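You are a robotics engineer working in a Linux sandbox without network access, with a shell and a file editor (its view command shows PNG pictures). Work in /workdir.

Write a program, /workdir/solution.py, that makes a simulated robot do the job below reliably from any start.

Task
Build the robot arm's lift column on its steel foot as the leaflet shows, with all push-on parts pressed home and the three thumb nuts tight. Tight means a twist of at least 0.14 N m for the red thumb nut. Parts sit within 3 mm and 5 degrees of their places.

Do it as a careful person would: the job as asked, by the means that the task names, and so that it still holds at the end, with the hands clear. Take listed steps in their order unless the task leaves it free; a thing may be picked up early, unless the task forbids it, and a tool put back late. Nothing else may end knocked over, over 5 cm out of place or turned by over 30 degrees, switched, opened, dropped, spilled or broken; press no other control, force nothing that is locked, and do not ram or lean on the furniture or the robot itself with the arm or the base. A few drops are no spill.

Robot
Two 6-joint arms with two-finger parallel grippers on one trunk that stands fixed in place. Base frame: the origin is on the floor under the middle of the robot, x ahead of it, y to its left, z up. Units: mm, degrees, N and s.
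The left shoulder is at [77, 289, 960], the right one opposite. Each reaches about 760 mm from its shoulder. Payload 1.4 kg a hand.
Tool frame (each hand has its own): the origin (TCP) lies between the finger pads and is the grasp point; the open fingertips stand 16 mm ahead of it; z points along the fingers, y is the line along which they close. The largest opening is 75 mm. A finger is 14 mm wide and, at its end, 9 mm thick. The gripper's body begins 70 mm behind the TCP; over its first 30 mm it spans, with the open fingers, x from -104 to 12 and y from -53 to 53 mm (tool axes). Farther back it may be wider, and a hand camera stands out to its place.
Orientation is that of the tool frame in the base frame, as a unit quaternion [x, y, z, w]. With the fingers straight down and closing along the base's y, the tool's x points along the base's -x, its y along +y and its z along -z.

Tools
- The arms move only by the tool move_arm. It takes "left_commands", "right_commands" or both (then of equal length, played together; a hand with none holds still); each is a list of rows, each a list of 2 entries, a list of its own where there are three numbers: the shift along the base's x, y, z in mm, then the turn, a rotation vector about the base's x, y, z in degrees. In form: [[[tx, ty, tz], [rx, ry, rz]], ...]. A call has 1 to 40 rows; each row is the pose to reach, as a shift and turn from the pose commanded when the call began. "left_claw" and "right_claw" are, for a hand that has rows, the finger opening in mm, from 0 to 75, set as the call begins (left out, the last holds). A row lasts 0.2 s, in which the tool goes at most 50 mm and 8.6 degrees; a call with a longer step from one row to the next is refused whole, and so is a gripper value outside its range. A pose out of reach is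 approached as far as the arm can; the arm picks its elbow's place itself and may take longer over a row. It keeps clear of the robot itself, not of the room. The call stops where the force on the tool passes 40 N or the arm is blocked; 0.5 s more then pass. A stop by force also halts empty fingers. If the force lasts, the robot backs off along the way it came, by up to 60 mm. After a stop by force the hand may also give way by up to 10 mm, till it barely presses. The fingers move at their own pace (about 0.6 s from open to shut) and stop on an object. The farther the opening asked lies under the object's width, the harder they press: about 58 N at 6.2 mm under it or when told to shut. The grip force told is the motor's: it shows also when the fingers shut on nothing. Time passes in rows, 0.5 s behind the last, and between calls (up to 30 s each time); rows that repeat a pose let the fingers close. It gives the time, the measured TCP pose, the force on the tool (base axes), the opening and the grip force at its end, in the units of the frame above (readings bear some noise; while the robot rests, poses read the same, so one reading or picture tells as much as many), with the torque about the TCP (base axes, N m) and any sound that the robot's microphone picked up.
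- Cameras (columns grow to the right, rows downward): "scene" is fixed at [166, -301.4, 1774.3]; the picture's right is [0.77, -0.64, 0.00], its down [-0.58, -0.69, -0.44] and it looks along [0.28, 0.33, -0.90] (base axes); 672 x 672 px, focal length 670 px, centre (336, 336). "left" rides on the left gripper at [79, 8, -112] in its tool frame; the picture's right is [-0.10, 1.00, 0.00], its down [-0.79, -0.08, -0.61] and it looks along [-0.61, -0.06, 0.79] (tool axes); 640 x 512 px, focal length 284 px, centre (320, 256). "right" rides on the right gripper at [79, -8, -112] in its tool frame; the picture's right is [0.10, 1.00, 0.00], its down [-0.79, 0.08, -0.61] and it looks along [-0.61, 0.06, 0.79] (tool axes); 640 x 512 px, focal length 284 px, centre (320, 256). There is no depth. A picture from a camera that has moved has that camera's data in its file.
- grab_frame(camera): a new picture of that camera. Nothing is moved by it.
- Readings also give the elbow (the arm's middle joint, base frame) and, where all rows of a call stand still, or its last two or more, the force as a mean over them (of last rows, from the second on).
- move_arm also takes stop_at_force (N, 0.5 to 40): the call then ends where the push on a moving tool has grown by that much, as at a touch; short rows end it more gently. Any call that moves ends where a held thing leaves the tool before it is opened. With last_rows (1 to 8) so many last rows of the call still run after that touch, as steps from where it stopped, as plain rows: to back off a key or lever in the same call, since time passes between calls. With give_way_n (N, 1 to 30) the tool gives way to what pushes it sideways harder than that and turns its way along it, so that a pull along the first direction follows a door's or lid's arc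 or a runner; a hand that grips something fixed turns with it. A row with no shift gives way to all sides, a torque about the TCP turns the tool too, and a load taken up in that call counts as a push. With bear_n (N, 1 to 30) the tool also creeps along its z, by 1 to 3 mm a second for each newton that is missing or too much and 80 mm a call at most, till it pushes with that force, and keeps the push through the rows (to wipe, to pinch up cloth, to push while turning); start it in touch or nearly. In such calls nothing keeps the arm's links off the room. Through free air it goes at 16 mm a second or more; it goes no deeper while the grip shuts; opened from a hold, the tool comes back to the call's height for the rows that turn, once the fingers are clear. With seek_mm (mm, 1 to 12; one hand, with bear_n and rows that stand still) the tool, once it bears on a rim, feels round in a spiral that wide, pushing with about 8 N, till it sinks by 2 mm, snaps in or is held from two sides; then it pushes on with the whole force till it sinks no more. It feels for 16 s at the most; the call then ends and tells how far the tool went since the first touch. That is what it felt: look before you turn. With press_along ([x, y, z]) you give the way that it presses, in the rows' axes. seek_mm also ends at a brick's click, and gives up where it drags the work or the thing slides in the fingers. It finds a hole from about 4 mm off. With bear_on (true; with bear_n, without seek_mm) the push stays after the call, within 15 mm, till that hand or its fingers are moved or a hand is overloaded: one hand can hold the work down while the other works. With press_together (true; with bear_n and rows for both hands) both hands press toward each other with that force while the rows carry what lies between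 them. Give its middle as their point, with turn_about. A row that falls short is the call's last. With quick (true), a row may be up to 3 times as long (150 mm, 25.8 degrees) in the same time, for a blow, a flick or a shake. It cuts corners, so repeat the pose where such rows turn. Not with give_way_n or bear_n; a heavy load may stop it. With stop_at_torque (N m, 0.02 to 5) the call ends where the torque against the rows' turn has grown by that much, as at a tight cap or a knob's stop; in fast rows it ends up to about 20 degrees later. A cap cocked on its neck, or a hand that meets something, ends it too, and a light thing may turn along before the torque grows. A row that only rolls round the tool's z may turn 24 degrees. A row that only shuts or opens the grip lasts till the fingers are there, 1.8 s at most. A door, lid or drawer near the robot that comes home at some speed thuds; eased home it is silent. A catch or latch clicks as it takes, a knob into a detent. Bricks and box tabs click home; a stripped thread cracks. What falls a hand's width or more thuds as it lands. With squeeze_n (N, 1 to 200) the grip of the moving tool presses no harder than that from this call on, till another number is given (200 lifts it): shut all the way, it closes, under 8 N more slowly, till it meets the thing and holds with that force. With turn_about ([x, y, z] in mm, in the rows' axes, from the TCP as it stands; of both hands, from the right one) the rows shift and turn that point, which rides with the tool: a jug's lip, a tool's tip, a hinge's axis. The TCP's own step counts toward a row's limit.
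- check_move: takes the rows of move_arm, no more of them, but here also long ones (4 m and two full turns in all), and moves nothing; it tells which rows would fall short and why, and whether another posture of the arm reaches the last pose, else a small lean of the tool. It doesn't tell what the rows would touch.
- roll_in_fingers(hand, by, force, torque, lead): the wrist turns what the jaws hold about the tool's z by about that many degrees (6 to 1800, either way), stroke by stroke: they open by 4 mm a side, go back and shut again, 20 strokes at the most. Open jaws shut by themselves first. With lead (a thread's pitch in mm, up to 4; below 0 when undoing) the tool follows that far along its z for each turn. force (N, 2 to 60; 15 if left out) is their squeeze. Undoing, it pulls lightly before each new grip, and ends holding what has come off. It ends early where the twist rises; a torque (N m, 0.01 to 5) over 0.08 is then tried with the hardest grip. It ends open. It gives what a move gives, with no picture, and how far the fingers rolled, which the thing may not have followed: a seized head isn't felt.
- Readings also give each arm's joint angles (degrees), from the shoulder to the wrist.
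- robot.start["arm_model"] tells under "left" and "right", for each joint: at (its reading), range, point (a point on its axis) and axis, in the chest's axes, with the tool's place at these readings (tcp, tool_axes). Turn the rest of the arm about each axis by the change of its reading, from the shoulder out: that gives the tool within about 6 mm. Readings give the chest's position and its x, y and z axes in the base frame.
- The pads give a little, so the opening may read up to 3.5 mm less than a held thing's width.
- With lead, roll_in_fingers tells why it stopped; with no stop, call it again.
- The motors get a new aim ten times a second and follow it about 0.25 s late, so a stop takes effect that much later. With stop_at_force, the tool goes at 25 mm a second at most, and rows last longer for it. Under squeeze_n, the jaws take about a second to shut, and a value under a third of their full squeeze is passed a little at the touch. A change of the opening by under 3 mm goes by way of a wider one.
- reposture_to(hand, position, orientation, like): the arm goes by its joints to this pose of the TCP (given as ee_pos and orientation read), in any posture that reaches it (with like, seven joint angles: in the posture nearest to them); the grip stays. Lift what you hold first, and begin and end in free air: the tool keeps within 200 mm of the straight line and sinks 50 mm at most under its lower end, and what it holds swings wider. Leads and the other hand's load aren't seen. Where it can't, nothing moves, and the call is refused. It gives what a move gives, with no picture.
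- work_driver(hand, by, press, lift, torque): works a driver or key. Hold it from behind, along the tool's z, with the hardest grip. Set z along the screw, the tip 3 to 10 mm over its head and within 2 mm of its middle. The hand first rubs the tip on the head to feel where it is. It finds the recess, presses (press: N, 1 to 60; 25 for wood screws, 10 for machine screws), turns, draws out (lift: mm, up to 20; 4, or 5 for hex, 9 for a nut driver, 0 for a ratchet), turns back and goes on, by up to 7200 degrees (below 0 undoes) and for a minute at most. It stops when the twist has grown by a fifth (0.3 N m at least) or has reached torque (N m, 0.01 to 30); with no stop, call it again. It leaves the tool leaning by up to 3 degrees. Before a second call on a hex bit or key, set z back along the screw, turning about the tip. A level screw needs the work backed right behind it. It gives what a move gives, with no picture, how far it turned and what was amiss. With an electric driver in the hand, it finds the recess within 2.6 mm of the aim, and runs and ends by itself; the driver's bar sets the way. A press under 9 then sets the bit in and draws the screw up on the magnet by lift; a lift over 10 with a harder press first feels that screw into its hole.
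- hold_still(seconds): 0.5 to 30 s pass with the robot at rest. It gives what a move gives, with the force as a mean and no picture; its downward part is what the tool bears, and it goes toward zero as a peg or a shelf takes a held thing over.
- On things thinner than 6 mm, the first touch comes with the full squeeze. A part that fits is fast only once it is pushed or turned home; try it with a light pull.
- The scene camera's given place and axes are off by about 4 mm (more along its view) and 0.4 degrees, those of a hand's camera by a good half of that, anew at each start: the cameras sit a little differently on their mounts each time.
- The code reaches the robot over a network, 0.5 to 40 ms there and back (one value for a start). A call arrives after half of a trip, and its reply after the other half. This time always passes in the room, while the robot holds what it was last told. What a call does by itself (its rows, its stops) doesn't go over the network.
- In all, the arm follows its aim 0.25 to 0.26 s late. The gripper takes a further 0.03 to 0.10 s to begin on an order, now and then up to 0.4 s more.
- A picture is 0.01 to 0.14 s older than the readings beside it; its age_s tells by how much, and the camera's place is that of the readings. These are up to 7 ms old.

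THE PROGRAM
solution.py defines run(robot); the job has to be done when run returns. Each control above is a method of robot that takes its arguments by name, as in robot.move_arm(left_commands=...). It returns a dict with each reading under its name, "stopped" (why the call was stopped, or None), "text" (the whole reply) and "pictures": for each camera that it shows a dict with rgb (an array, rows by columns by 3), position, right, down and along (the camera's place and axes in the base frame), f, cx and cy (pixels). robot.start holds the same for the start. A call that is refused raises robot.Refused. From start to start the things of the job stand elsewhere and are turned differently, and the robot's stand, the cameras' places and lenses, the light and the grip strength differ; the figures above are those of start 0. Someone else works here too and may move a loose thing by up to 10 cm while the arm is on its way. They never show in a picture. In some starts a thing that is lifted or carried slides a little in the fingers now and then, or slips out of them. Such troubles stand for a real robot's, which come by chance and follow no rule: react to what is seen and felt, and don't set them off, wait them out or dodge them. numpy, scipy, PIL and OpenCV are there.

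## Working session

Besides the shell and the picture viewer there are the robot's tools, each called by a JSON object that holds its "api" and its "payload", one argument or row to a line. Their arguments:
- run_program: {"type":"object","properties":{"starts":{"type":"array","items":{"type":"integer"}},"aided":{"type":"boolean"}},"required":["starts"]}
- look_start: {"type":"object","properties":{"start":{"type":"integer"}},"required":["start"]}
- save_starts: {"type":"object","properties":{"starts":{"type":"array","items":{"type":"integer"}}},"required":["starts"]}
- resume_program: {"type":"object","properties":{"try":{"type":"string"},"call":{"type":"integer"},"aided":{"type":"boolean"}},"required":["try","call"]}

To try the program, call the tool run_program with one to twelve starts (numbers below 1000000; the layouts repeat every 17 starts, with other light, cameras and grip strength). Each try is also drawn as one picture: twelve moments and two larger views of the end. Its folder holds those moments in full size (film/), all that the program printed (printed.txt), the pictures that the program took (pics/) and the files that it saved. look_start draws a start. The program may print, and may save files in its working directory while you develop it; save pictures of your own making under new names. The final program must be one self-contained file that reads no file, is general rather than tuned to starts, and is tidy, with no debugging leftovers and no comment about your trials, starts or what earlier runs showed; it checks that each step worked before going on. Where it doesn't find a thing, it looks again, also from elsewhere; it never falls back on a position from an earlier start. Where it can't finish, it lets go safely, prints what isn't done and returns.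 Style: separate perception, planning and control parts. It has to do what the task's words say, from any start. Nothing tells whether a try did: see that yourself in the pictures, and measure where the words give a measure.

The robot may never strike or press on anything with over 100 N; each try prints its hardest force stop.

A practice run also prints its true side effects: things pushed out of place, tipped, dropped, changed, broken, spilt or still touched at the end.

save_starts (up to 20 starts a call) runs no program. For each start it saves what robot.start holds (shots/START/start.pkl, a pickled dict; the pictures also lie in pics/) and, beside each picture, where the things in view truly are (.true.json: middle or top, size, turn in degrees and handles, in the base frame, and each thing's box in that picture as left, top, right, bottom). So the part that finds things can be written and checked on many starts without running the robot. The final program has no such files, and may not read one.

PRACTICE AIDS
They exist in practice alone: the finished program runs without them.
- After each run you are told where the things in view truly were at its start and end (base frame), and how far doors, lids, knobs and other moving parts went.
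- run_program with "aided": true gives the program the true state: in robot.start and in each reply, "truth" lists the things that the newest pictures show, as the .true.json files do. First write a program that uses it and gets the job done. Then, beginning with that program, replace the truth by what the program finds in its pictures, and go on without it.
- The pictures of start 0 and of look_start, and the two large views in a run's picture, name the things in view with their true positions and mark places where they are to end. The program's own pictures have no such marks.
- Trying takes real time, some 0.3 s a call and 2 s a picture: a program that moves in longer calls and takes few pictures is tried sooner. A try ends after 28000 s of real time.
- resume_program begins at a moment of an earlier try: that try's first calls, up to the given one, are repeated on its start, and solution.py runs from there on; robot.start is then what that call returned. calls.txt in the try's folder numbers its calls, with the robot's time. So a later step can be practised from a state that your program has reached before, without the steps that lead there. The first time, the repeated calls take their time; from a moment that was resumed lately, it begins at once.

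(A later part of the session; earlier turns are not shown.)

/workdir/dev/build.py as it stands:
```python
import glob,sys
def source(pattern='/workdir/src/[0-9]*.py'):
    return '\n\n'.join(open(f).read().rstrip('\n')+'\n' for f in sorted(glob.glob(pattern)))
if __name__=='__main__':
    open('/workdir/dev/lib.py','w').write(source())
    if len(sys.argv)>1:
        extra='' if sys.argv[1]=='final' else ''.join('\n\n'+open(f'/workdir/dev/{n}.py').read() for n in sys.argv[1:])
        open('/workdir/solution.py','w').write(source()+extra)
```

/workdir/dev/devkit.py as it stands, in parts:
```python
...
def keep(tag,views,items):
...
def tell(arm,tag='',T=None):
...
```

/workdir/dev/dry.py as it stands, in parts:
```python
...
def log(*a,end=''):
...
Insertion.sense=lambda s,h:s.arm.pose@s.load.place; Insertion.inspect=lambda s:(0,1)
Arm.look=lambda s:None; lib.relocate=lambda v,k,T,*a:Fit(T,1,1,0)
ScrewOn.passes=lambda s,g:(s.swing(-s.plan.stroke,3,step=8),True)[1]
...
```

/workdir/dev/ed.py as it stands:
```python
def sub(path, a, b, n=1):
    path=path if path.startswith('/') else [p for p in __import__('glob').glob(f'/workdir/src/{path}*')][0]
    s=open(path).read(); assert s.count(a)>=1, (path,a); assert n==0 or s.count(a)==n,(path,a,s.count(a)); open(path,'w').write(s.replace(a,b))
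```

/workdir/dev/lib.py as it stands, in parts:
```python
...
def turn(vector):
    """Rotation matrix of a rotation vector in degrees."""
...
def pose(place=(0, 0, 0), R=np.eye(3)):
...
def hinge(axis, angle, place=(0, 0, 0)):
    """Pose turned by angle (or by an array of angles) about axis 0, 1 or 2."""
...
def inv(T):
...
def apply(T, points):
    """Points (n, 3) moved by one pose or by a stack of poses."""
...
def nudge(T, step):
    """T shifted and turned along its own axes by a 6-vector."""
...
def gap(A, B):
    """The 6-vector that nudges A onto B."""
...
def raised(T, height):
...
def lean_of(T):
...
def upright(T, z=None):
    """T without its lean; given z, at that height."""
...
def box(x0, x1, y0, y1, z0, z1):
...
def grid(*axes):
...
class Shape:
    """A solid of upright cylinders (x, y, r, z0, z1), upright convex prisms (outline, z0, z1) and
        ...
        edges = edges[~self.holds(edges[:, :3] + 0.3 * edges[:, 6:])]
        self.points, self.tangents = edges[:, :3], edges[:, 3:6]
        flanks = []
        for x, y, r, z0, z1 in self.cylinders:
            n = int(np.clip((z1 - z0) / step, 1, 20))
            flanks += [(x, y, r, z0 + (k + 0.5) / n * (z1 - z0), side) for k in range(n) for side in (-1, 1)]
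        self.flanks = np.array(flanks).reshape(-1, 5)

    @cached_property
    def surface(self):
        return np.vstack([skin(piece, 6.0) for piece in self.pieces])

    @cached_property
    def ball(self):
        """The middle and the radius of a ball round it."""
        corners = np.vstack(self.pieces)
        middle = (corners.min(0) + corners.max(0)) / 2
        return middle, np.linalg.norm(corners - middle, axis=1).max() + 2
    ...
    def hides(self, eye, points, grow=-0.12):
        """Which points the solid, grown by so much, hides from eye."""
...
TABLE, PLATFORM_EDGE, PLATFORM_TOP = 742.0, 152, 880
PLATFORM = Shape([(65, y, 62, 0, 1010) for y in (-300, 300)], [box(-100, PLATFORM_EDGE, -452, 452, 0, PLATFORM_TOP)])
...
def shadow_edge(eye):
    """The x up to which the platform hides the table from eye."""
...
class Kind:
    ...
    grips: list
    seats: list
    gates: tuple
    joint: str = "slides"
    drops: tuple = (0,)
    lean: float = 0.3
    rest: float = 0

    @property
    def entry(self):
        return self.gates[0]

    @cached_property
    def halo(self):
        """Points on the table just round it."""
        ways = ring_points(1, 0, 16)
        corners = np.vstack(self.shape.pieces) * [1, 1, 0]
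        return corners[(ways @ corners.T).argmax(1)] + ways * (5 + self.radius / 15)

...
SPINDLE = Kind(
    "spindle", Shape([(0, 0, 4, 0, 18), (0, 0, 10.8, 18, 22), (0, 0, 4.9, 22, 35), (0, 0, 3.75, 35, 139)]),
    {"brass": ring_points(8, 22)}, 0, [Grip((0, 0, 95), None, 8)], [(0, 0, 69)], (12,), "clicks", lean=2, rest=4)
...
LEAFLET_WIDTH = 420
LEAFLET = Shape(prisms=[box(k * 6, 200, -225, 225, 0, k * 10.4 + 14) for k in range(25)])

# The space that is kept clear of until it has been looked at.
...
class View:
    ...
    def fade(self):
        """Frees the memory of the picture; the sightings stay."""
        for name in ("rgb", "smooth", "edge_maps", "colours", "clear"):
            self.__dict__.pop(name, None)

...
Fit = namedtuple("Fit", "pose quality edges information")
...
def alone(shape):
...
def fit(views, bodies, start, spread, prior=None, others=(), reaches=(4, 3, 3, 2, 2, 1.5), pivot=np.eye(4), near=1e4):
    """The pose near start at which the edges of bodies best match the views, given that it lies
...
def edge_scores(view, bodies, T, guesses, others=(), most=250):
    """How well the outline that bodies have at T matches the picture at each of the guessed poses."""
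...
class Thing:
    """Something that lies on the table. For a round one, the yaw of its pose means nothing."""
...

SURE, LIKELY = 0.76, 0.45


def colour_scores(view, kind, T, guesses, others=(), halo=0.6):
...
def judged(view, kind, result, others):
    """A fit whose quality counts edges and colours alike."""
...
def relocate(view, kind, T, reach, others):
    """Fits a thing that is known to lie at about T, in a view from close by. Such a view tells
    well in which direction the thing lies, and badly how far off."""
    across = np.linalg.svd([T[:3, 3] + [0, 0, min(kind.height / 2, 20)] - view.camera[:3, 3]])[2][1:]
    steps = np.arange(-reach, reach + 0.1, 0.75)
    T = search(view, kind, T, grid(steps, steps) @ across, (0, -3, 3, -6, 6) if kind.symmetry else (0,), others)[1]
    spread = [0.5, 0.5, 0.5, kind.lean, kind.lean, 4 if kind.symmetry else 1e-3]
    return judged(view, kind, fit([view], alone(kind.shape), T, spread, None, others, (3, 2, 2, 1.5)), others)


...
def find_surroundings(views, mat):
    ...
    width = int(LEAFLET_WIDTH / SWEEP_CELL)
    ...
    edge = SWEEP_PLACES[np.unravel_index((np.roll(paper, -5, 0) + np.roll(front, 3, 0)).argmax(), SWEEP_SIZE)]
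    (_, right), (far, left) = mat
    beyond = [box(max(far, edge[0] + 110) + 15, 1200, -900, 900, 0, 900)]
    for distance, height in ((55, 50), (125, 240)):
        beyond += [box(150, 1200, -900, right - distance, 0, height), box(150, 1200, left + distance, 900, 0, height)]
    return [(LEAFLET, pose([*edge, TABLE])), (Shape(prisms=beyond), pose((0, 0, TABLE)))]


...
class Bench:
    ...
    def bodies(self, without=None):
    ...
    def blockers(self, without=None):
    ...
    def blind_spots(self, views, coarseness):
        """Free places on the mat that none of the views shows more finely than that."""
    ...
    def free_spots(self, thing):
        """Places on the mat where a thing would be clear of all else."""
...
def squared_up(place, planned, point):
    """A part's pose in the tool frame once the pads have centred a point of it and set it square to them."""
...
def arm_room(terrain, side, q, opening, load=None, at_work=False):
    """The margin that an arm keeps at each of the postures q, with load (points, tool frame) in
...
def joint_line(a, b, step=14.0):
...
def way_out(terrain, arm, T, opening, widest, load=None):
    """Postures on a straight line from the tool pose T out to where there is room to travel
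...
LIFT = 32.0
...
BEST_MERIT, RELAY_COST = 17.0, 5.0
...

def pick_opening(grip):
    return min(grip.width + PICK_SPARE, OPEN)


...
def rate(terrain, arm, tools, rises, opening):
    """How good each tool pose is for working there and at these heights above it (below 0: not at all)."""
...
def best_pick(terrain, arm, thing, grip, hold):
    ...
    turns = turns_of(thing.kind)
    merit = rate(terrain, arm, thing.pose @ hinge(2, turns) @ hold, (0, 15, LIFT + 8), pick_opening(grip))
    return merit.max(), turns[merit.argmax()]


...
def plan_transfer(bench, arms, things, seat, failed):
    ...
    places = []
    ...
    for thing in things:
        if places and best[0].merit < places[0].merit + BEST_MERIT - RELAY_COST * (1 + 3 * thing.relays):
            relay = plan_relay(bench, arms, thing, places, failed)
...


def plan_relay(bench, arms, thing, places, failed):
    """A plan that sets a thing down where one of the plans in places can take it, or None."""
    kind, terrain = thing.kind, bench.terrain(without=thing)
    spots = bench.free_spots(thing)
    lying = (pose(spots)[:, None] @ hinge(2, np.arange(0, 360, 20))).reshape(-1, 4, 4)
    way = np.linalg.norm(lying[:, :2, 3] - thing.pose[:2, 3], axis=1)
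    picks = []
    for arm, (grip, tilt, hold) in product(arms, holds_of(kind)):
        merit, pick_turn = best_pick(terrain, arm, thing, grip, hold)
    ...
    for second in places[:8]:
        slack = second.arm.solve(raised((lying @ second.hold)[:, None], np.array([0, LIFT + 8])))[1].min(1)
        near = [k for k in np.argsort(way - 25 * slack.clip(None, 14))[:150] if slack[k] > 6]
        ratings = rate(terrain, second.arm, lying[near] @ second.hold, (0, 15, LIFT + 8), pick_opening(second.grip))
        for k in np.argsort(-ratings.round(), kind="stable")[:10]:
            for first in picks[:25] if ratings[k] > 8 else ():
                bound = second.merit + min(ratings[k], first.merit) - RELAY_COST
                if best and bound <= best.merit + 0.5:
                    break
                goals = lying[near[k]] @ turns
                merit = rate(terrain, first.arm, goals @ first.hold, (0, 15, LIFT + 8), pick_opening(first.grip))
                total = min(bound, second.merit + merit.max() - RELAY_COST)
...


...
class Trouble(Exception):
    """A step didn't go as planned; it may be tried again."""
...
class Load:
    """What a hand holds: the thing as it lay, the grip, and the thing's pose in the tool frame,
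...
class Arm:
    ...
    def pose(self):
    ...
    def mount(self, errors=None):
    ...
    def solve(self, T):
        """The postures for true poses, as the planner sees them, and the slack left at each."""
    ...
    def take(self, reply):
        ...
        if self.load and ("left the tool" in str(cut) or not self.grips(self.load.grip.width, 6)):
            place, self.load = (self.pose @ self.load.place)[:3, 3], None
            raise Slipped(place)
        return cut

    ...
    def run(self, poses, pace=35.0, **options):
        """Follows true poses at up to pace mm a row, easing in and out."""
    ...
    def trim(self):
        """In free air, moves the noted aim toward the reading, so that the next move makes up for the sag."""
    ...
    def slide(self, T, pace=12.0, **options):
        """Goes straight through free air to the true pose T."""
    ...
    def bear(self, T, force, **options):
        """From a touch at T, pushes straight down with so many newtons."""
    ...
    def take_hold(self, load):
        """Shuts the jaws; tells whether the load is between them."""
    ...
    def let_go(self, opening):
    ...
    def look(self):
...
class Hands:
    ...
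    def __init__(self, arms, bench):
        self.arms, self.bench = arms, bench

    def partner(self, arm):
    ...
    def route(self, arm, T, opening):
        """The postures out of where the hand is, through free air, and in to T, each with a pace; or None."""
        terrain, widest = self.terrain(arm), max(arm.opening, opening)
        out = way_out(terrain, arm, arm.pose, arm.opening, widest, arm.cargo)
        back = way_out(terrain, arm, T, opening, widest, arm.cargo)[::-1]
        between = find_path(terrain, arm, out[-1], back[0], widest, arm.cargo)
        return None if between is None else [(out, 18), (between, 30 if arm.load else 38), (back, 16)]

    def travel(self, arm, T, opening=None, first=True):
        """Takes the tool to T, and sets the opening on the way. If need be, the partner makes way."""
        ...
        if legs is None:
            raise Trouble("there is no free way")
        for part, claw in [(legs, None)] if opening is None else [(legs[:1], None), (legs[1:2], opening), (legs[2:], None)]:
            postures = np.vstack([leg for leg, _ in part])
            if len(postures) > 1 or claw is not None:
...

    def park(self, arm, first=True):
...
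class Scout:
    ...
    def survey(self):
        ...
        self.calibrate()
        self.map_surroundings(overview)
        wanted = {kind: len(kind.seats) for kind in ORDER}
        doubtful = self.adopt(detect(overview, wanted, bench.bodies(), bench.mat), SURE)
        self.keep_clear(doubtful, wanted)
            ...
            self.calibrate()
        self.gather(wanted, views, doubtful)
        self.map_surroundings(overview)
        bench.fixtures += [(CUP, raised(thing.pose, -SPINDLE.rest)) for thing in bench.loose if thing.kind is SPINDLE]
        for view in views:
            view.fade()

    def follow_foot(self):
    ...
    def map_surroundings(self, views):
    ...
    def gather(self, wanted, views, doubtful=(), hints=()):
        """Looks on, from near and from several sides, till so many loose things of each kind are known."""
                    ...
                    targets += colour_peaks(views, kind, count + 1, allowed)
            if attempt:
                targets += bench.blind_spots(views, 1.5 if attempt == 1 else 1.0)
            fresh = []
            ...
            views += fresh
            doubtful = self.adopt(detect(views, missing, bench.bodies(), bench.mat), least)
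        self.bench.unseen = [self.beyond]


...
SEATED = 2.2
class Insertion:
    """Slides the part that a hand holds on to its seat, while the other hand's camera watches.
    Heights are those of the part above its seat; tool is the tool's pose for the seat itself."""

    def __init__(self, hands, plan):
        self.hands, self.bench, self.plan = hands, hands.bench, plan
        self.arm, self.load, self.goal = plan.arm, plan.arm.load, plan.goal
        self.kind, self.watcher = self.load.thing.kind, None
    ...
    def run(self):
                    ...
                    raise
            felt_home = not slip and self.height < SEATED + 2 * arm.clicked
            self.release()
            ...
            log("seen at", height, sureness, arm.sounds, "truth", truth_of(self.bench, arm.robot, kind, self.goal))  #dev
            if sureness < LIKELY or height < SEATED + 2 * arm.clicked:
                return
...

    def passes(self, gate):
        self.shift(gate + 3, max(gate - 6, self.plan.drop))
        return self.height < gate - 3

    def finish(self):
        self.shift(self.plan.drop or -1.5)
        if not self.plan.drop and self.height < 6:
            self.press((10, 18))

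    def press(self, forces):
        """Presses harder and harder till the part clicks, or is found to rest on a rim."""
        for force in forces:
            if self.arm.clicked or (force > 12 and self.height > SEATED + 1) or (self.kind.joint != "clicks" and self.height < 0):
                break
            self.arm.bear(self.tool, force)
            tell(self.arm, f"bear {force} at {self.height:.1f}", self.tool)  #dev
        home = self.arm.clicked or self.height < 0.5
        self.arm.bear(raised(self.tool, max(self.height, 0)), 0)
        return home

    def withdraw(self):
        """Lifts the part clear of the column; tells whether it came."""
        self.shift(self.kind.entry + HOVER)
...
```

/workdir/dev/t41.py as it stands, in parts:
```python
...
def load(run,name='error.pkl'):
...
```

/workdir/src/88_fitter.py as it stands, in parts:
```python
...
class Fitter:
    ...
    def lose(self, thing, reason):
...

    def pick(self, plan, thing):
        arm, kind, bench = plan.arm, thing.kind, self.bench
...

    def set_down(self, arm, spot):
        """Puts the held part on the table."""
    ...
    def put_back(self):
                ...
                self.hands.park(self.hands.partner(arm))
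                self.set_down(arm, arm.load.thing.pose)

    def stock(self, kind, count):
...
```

View /workdir/tmp/a.png

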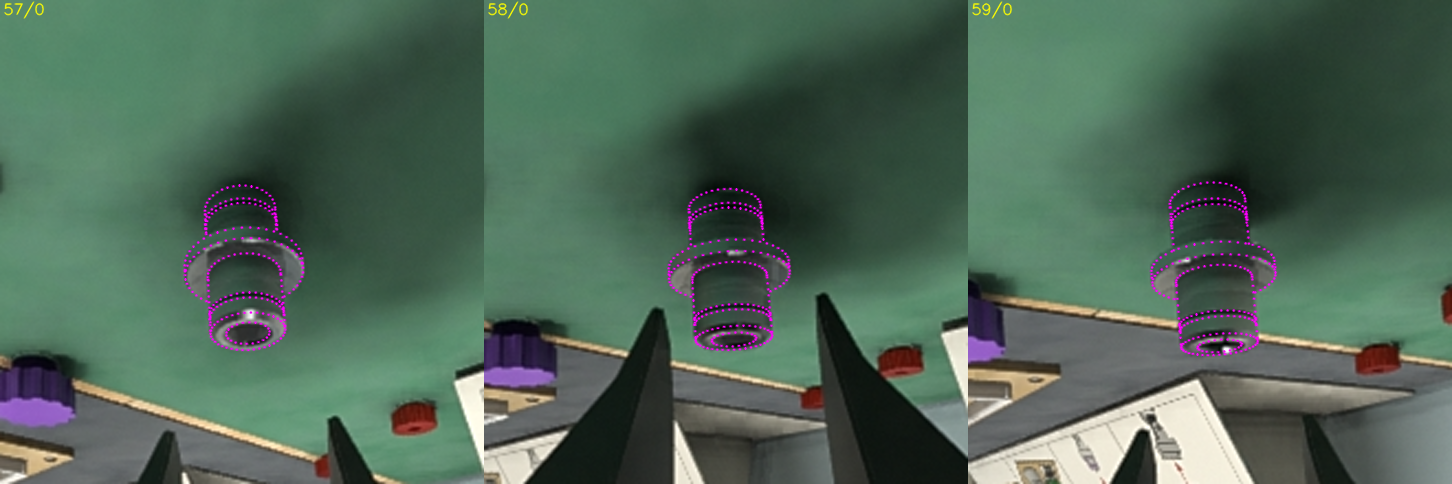

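```bash
cd /workdir/dev; cp -r ../src ../tmp/src_030; cat > e1.py <<'E'
from ed import sub
# leaflet
sub('30','''LEAFLET = Shape(prisms=[box(k * 6, 200, -225, 225, 0, k * 10.4 + 14) for k in range(25)])
''','''LEAFLET = Shape(prisms=[box(k * 6 - 4, 200, -214, 214, 0, k * 10.4 + 14) for k in range(25)])
PAGE_CORNERS = np.array([(0, -210, 4), (0, 210, 4), (148.5, 210, 261), (148.5, -210, 261)])
PAGE = Shape(hulls=[np.vstack([PAGE_CORNERS + [1, 0, -0.5], PAGE_CORNERS + [3, 0, -1.5]])],
             lines=zip(PAGE_CORNERS, np.roll(PAGE_CORNERS, 1, 0)))
''')
sub('43','''    (_, right), (far, left) = mat
''','''    rough, steps = pose([*edge, TABLE]), np.arange(-12, 13, 2)
    guesses = nudge(rough, grid(steps, steps, [0], [0], [0], steps / 3))
    start = guesses[sum(edge_scores(view, alone(PAGE), rough, guesses) for view in views).argmax()]
    page = fit(views, alone(PAGE), start, [10, 10, 0.3, 0.05, 0.05, 3], reaches=(4, 3, 2, 2)).pose
    (_, right), (far, left) = mat
''')
sub('43','[(LEAFLET, pose([*edge, TABLE])), (Shape','[(LEAFLET, upright(page, TABLE)), (Shape')
# memory
sub('40','''    @cached_property
    def smooth(self):''','''    @property
    @lru_cache(6)
    def smooth(self):''')
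sub('40','("rgb", "smooth", "edge_maps"','("rgb", "edge_maps"')
sub('80','''        self.gather(wanted, views, doubtful)
        self.map_surroundings(overview)
''','''        self.map_surroundings(overview)
        self.gather(wanted, views, doubtful)
''')
sub('80','''if thing.kind is SPINDLE]
        for view in views:
            view.fade()
''','''if thing.kind is SPINDLE]
''')
sub('80','''bench.bodies(), bench.mat), least)
        self.bench.unseen = [self.beyond]''','''bench.bodies(), bench.mat), min(least, 0.58) if hints else least)
        self.bench.unseen = [self.beyond]
        for view in views:
            view.fade()''')
sub('80','''            if attempt:
                targets += bench.blind_spots(views, 1.5 if attempt == 1 else 1.0)''','''            if attempt > bool(hints):
                targets += bench.blind_spots(views, 1.5 if attempt == 1 + bool(hints) else 1.0)''')
# routes
sub('75','''        terrain, widest = self.terrain(arm), max(arm.opening, opening)
        out = way_out(terrain, arm, arm.pose, arm.opening, widest, arm.cargo)
''','''        terrain, widest = self.terrain(arm), max(arm.opening, opening)
        if arm_room(terrain, arm.side, arm.solve(T)[0], opening, at_work=True)[0] < 0:
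            return None
        out = way_out(terrain, arm, arm.pose, arm.opening, widest, arm.cargo)
        if arm in self.ways_in and arm_room(terrain, arm.side, out[-1], widest, arm.cargo)[0] < 0:
            out = np.vstack([joint_line(arm.posture, self.ways_in[arm][-1]), self.ways_in[arm][::-1]])
''')
sub('75','self.arms, self.bench = arms, bench','self.arms, self.bench, self.ways_in = arms, bench, {}')
sub('75','''            raise Trouble("there is no free way")
''','''            raise Trouble("there is no free way")
        self.ways_in[arm] = legs[2][0]
''')
# pressing
sub('85','''        if not self.plan.drop and self.height < 6:
            self.press((10, 18))

    def press(self, forces):
        """Presses harder and harder till the part clicks, or is found to rest on a rim."""
        for force in forces:
            if self.arm.clicked or (force > 12 and self.height > SEATED + 1) or (self.kind.joint != "clicks" and self.height < 0):
                break
''','''        if not self.plan.drop and self.height < 6:
            self.press()

    def press(self):
        """Presses harder and harder, till the part is home or is found to rest on a rim."""
        for force, lowest, highest in self.PRESSES:
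            if self.arm.clicked or not lowest < self.height < highest:
                break
''')
sub('85','''        home = self.arm.clicked or self.height < 0.5
        self.arm.bear(raised(self.tool, max(self.height, 0)), 0)
        return home
''','''        self.arm.bear(raised(self.tool, max(self.height, 0)), 0)

    def is_home(self, height, sureness=LIKELY):
        return height < SEATED
''')
sub('85','''the tool's pose for the seat itself."""
''','''the tool's pose for the seat itself."""

    # Forces, each with the heights between which it is used.
    PRESSES = ((10, 0, 6), (18, 0, 3.2))
''')
sub('85','felt_home = not slip and self.height < SEATED + 2 * arm.clicked','felt_home = not slip and self.is_home(self.height)')
sub('85','if sureness < LIKELY or height < SEATED + 2 * arm.clicked:','if sureness < LIKELY or self.is_home(height, sureness):')
sub('85','''    def passes(self, gate):
        return (super().passes(gate) or gate < 8) and self.press((6, 11, 17, 24))

    def finish(self):
        if not self.arm.clicked:
            self.press((11, 17, 24))
''','''    PRESSES = ((6, -20, 20), (11, -20, 2.6), (17, -20, -0.5))

    def passes(self, gate):
        if super().passes(gate) or gate < 8:
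            self.press()
        return self.arm.clicked

    def finish(self):
        if not self.arm.clicked:
            self.press()

    def is_home(self, height, sureness=LIKELY):
        return height < SEATED + 2 if self.arm.clicked else height < 1 and sureness > 0.68
''')
# picking
sub('55','''def pick_opening(grip):''','''def reach_for(part, hold):
    """The tool's pose for a hold on a part. Where that leans, it tilts with it but keeps its jaws level."""
    if lean_of(part) < 7:
        return upright(part) @ hold
    jaws = (part @ hold)[:3, 1]
    return pose(part[:3, 3], turn(np.degrees(np.cross(jaws, jaws * [1, 1, 0]))) @ part[:3, :3]) @ hold


def pick_opening(grip):''')
sub('55','''    merit = rate(terrain, arm, thing.pose @ hinge(2, turns) @ hold, (0, 15, LIFT + 8), pick_opening(grip))
    return''','''    tools = thing.pose @ hinge(2, turns) @ hold
    hidden = shadow_edge((raised(tools, LIFT) @ arm.mount())[:, :3, 3]) > thing.pose[0, 3]
    merit = rate(terrain, arm, tools, (0, 15, LIFT + 8), pick_opening(grip)) * (1 - 0.3 * hidden)
    return''')
sub('55','if places and best[0].merit <','if places and not kind.rest and best[0].merit <')
sub('55','''def plan_relay(bench, arms, thing, places, failed):
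    """A plan that sets a thing down where one of the plans in places can take it, or None."""
    kind, terrain = thing.kind, bench.terrain(without=thing)
    spots = bench.free_spots(thing)
    lying = (pose(spots)[:, None] @ hinge(2, np.arange(0, 360, 20))).reshape(-1, 4, 4)
    way = np.linalg.norm(lying[:, :2, 3] - thing.pose[:2, 3], axis=1)
    picks = []
''','''def landings(terrain, arm, spots, thing, grip, hold):
    """The best poses at these spots for a thing to be set down or taken with a hold, each with its merit."""
    lying = (pose(spots)[:, None] @ hinge(2, np.arange(0, 360, 20))).reshape(-1, 4, 4)
    way = np.linalg.norm(lying[:, :2, 3] - thing.pose[:2, 3], axis=1)
    slack = arm.solve(raised((lying @ hold)[:, None], np.array([0, LIFT + 8])))[1].min(1)
    near = [k for k in np.argsort(way - 25 * slack.clip(None, 14))[:150] if slack[k] > 6]
    merits = rate(terrain, arm, lying[near] @ hold, (0, 15, LIFT + 8), pick_opening(grip))
    return [(lying[near[k]], merits[k]) for k in np.argsort(-merits.round(), kind="stable")[:10] if merits[k] > 8]


def plan_return(bench, arm):
    """Where an arm is to put down what it holds: where that came from, or else at a free place near by."""
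    thing, hold, terrain = arm.load.thing, inv(arm.load.place), bench.terrain()
    home = upright(thing.pose, TABLE + thing.kind.rest)
    if thing.kind.rest or (lean_of(thing.pose) < 7 and thing.pose[2, 3] < TABLE + 3
                           and rate(terrain, arm, home[None] @ hold, (0, 15, LIFT), pick_opening(arm.load.grip))[0] > 0):
        return home
    for spot, _ in landings(terrain, arm, bench.free_spots(thing), thing, arm.load.grip, hold):
        return spot
    return None


def plan_relay(bench, arms, thing, places, failed):
    """A plan that sets a thing down where one of the plans in places can take it, or None."""
    kind, terrain, spots = thing.kind, bench.terrain(without=thing), bench.free_spots(thing)
    picks = []
''')
sub('55','''        slack = second.arm.solve(raised((lying @ second.hold)[:, None], np.array([0, LIFT + 8])))[1].min(1)
        near = [k for k in np.argsort(way - 25 * slack.clip(None, 14))[:150] if slack[k] > 6]
        ratings = rate(terrain, second.arm, lying[near] @ second.hold, (0, 15, LIFT + 8), pick_opening(second.grip))
        for k in np.argsort(-ratings.round(), kind="stable")[:10]:
            for first in picks[:25] if ratings[k] > 8 else ():
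                bound = second.merit + min(ratings[k], first.merit) - RELAY_COST
                if best and bound <= best.merit + 0.5:
                    break
                goals = lying[near[k]] @ turns
''','''        for spot, rating in landings(terrain, second.arm, spots, thing, second.grip, second.hold):
            for first in picks[:25]:
                bound = second.merit + min(rating, first.merit) - RELAY_COST
                if best and bound <= best.merit + 0.5:
                    break
                goals = spot @ turns
''')
s=open('/workdir/src/88_fitter.py').read()
a=s.index('    def pick(self'); b=s.index('    def set_down')
s=s[:a]+'''    def look_closely(self, arm, thing, part, reach):
        """The fit of a thing that is expected at the pose part. What the platform hides is taken on trust."""
        view = arm.look()
        if PLATFORM.hides(view.camera[:3, 3], apply(part, thing.kind.shape.points)).mean() > 0.6:
            return Fit(part, LIKELY, 0, None)
        found = relocate(view, thing.kind, part, reach, self.bench.blockers(thing))
        log("pick fit", found.quality, gap(part, found.pose)); keep("pick", [view], [(thing.kind.name, found.pose)])  #dev
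        return found

    def pick(self, plan, thing):
        arm, bench = plan.arm, self.bench
        self.hands.park(self.hands.partner(arm))
        expected = thing.pose @ hinge(2, plan.pick_turn)
        planned = reach_for(expected, plan.hold)
        self.hands.travel(arm, raised(planned, LIFT), pick_opening(plan.grip))
        found = self.look_closely(arm, thing, expected, 7.5)
        if found.quality < 0.4:
            self.lose(thing, "it isn't where it was")
        lying = Thing(thing.kind, raised(found.pose, expected[2, 3] - found.pose[2, 3]), relays=thing.relays)
        T = reach_for(found.pose, plan.hold)
        if np.linalg.norm(gap(planned, T)) > 6:
            q, slack = arm.solve(raised(T, np.array([0, 15, LIFT])))
            if slack.min() < 0 or arm_room(bench.terrain(thing), arm.side, q, arm.opening, at_work=True).min() < 0:
                bench.loose[bench.loose.index(thing)] = lying
                raise Trouble("it has been moved")
        if arm.run(raised(T, np.array([LIFT * 0.7, 4])), 10, stop_at_force=12) and arm.pose[2, 3] > T[2, 3] + 7:
            tell(arm, "TOUCH", T)  #dev
            arm.slide(raised(T, LIFT))
            self.lose(thing, "something is in the way")
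        arm.trim()
        closer = self.look_closely(arm, thing, found.pose, 3)
        part = closer.pose if closer.quality > max(0.5, found.quality - 0.15) else found.pose
        T = reach_for(part, plan.hold)
        arm.slide(T, 4)
        place = squared_up(inv(arm.pose) @ T @ inv(plan.hold) if thing.kind is not SPINDLE else inv(arm.pose) @ part,
                           inv(plan.hold), plan.grip.point)
        log("hold", gap(inv(plan.hold), place))  #dev
        if not arm.take_hold(Load(lying, plan.grip, place, place)):
            arm.let_go(pick_opening(plan.grip))
            arm.slide(raised(T, LIFT))
            self.lose(thing, "the fingers have missed it")
        bench.loose.remove(thing)
        arm.slide(raised(T, LIFT))

'''+s[b:]
open('/workdir/src/88_fitter.py','w').write(s)
sub('88','''                self.set_down(arm, arm.load.thing.pose)
''','''                spot = plan_return(self.bench, arm)
                if spot is None:
                    raise Trouble("there is no place to put it down")
                self.set_down(arm, spot)
''')
sub('70','''            place, self.load = (self.pose @ self.load.place)[:3, 3], None
''','''            place, self.load = (self.pose @ self.load.place)[:3, 3], None
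            tell(self, f"SLIP at {place.round()} {cut}")  #dev
''')
E
python e1.py && python build.py && (python dry.py 0-19 0 3 7 8 14 > ../tmp/d1.txt & python dry.py 0-19 13 15 16 10 6 > ../tmp/d2.txt; wait; cat ../tmp/d1.txt ../tmp/d2.txt)
```

```text
S 0: S 13: Traceback (most recent call last):
  File "/workdir/dev/dry.py", line 55, in <module>
    if i>=lo: F.fit_part(kind,seat)
              ~~~~~~~~~~^^^^^^^^^^^
  File "/workdir/dev/lib.py", line 2317, in fit_part
    self.pick(plan, thing)
    ~~~~~~~~~^^^^^^^^^^^^^
  File "/workdir/dev/dry.py", line 32, in pick
    def pick(s,plan,thing): plan.arm.robot.width=plan.grip.width-1; return pick0(s,plan,thing)
                                                                           ~~~~~^^^^^^^^^^^^^^
  File "/workdir/dev/lib.py", line 2240, in pick
    found = self.look_closely(arm, thing, expected, 7.5)
  File "/workdir/dev/lib.py", line 2228, in look_closely
    if PLATFORM.hides(view.camera[:3, 3], apply(part, thing.kind.shape.points)).mean() > 0.6:
                      ^^^^^^^^^^^
AttributeError: 'NoneType' object has no attribute 'camera'
Traceback (most recent call last):
  File "/workdir/dev/dry.py", line 55, in <module>
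    if i>=lo: F.fit_part(kind,seat)
              ~~~~~~~~~~^^^^^^^^^^^
  File "/workdir/dev/lib.py", line 2317, in fit_part
    self.pick(plan, thing)
    ~~~~~~~~~^^^^^^^^^^^^^
  File "/workdir/dev/dry.py", line 32, in pick
    def pick(s,plan,thing): plan.arm.robot.width=plan.grip.width-1; return pick0(s,plan,thing)
                                                                           ~~~~~^^^^^^^^^^^^^^
  File "/workdir/dev/lib.py", line 2240, in pick
    found = self.look_closely(arm, thing, expected, 7.5)
  File "/workdir/dev/lib.py", line 2228, in look_closely
    if PLATFORM.hides(view.camera[:3, 3], apply(part, thing.kind.shape.points)).mean() > 0.6:
                      ^^^^^^^^^^^
AttributeError: 'NoneType' object has no attribute 'camera'
```

```bash
cd /workdir/dev; cat > e1.py <<'E'
from ed import sub
sub('88','''        place = squared_up(inv(arm.pose) @ T @ inv(plan.hold) if thing.kind is not SPINDLE else inv(arm.pose) @ part,
                           inv(plan.hold), plan.grip.point)
''','''        place = squared_up(inv(arm.pose) @ part, inv(plan.hold), plan.grip.point)
''')
sub('43','''    spread = [0.5, 0.5, 0.5, kind.lean, kind.lean, 4 if kind.symmetry else 1e-3]
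    return judged(view, kind, fit([view], alone(kind.shape), T, spread, None, others, (3, 2, 2, 1.5)), others)
''','''
    def match(prior, lean):
        spread = [0.5, 0.5, 0.5, lean, lean, 4 if kind.symmetry else 1e-3]
        return fit([view], alone(kind.shape), prior, spread, None, others, (3, 2, 2, 1.5))

    result = match(T, kind.lean)
    if kind.lean > LEANING > lean_of(result.pose):
        result = match(upright(result.pose), 0.3)
    return judged(view, kind, result, others)
''')
sub('43','''SURE, LIKELY = 0.76, 0.45
''','''SURE, LIKELY = 0.76, 0.45
LEANING = 7.5
''')
sub('55','if lean_of(part) < 7:','if lean_of(part) < LEANING:')
sub('55','lean_of(thing.pose) < 7 ','lean_of(thing.pose) < LEANING ')
sub('/workdir/dev/dry.py','lib.relocate=lambda v,k,T,*a:Fit(T,1,1,0)','Fitter.look_closely=lambda s,a,t,T,r:Fit(T,1,1,0)')
E
python e1.py && python build.py && (python dry.py 0-19 0 3 7 8 14 030_start74/state0.pkl > ../tmp/d1.txt & python dry.py 0-19 13 15 16 10 030_start81/state0.pkl 030_start71/state0.pkl > ../tmp/d2.txt; wait; cat ../tmp/d1.txt ../tmp/d2.txt)
```

```text
Still running in the background as job /tmp/bash_jobs.1000/7945d6b5575e (pid 12242).
```

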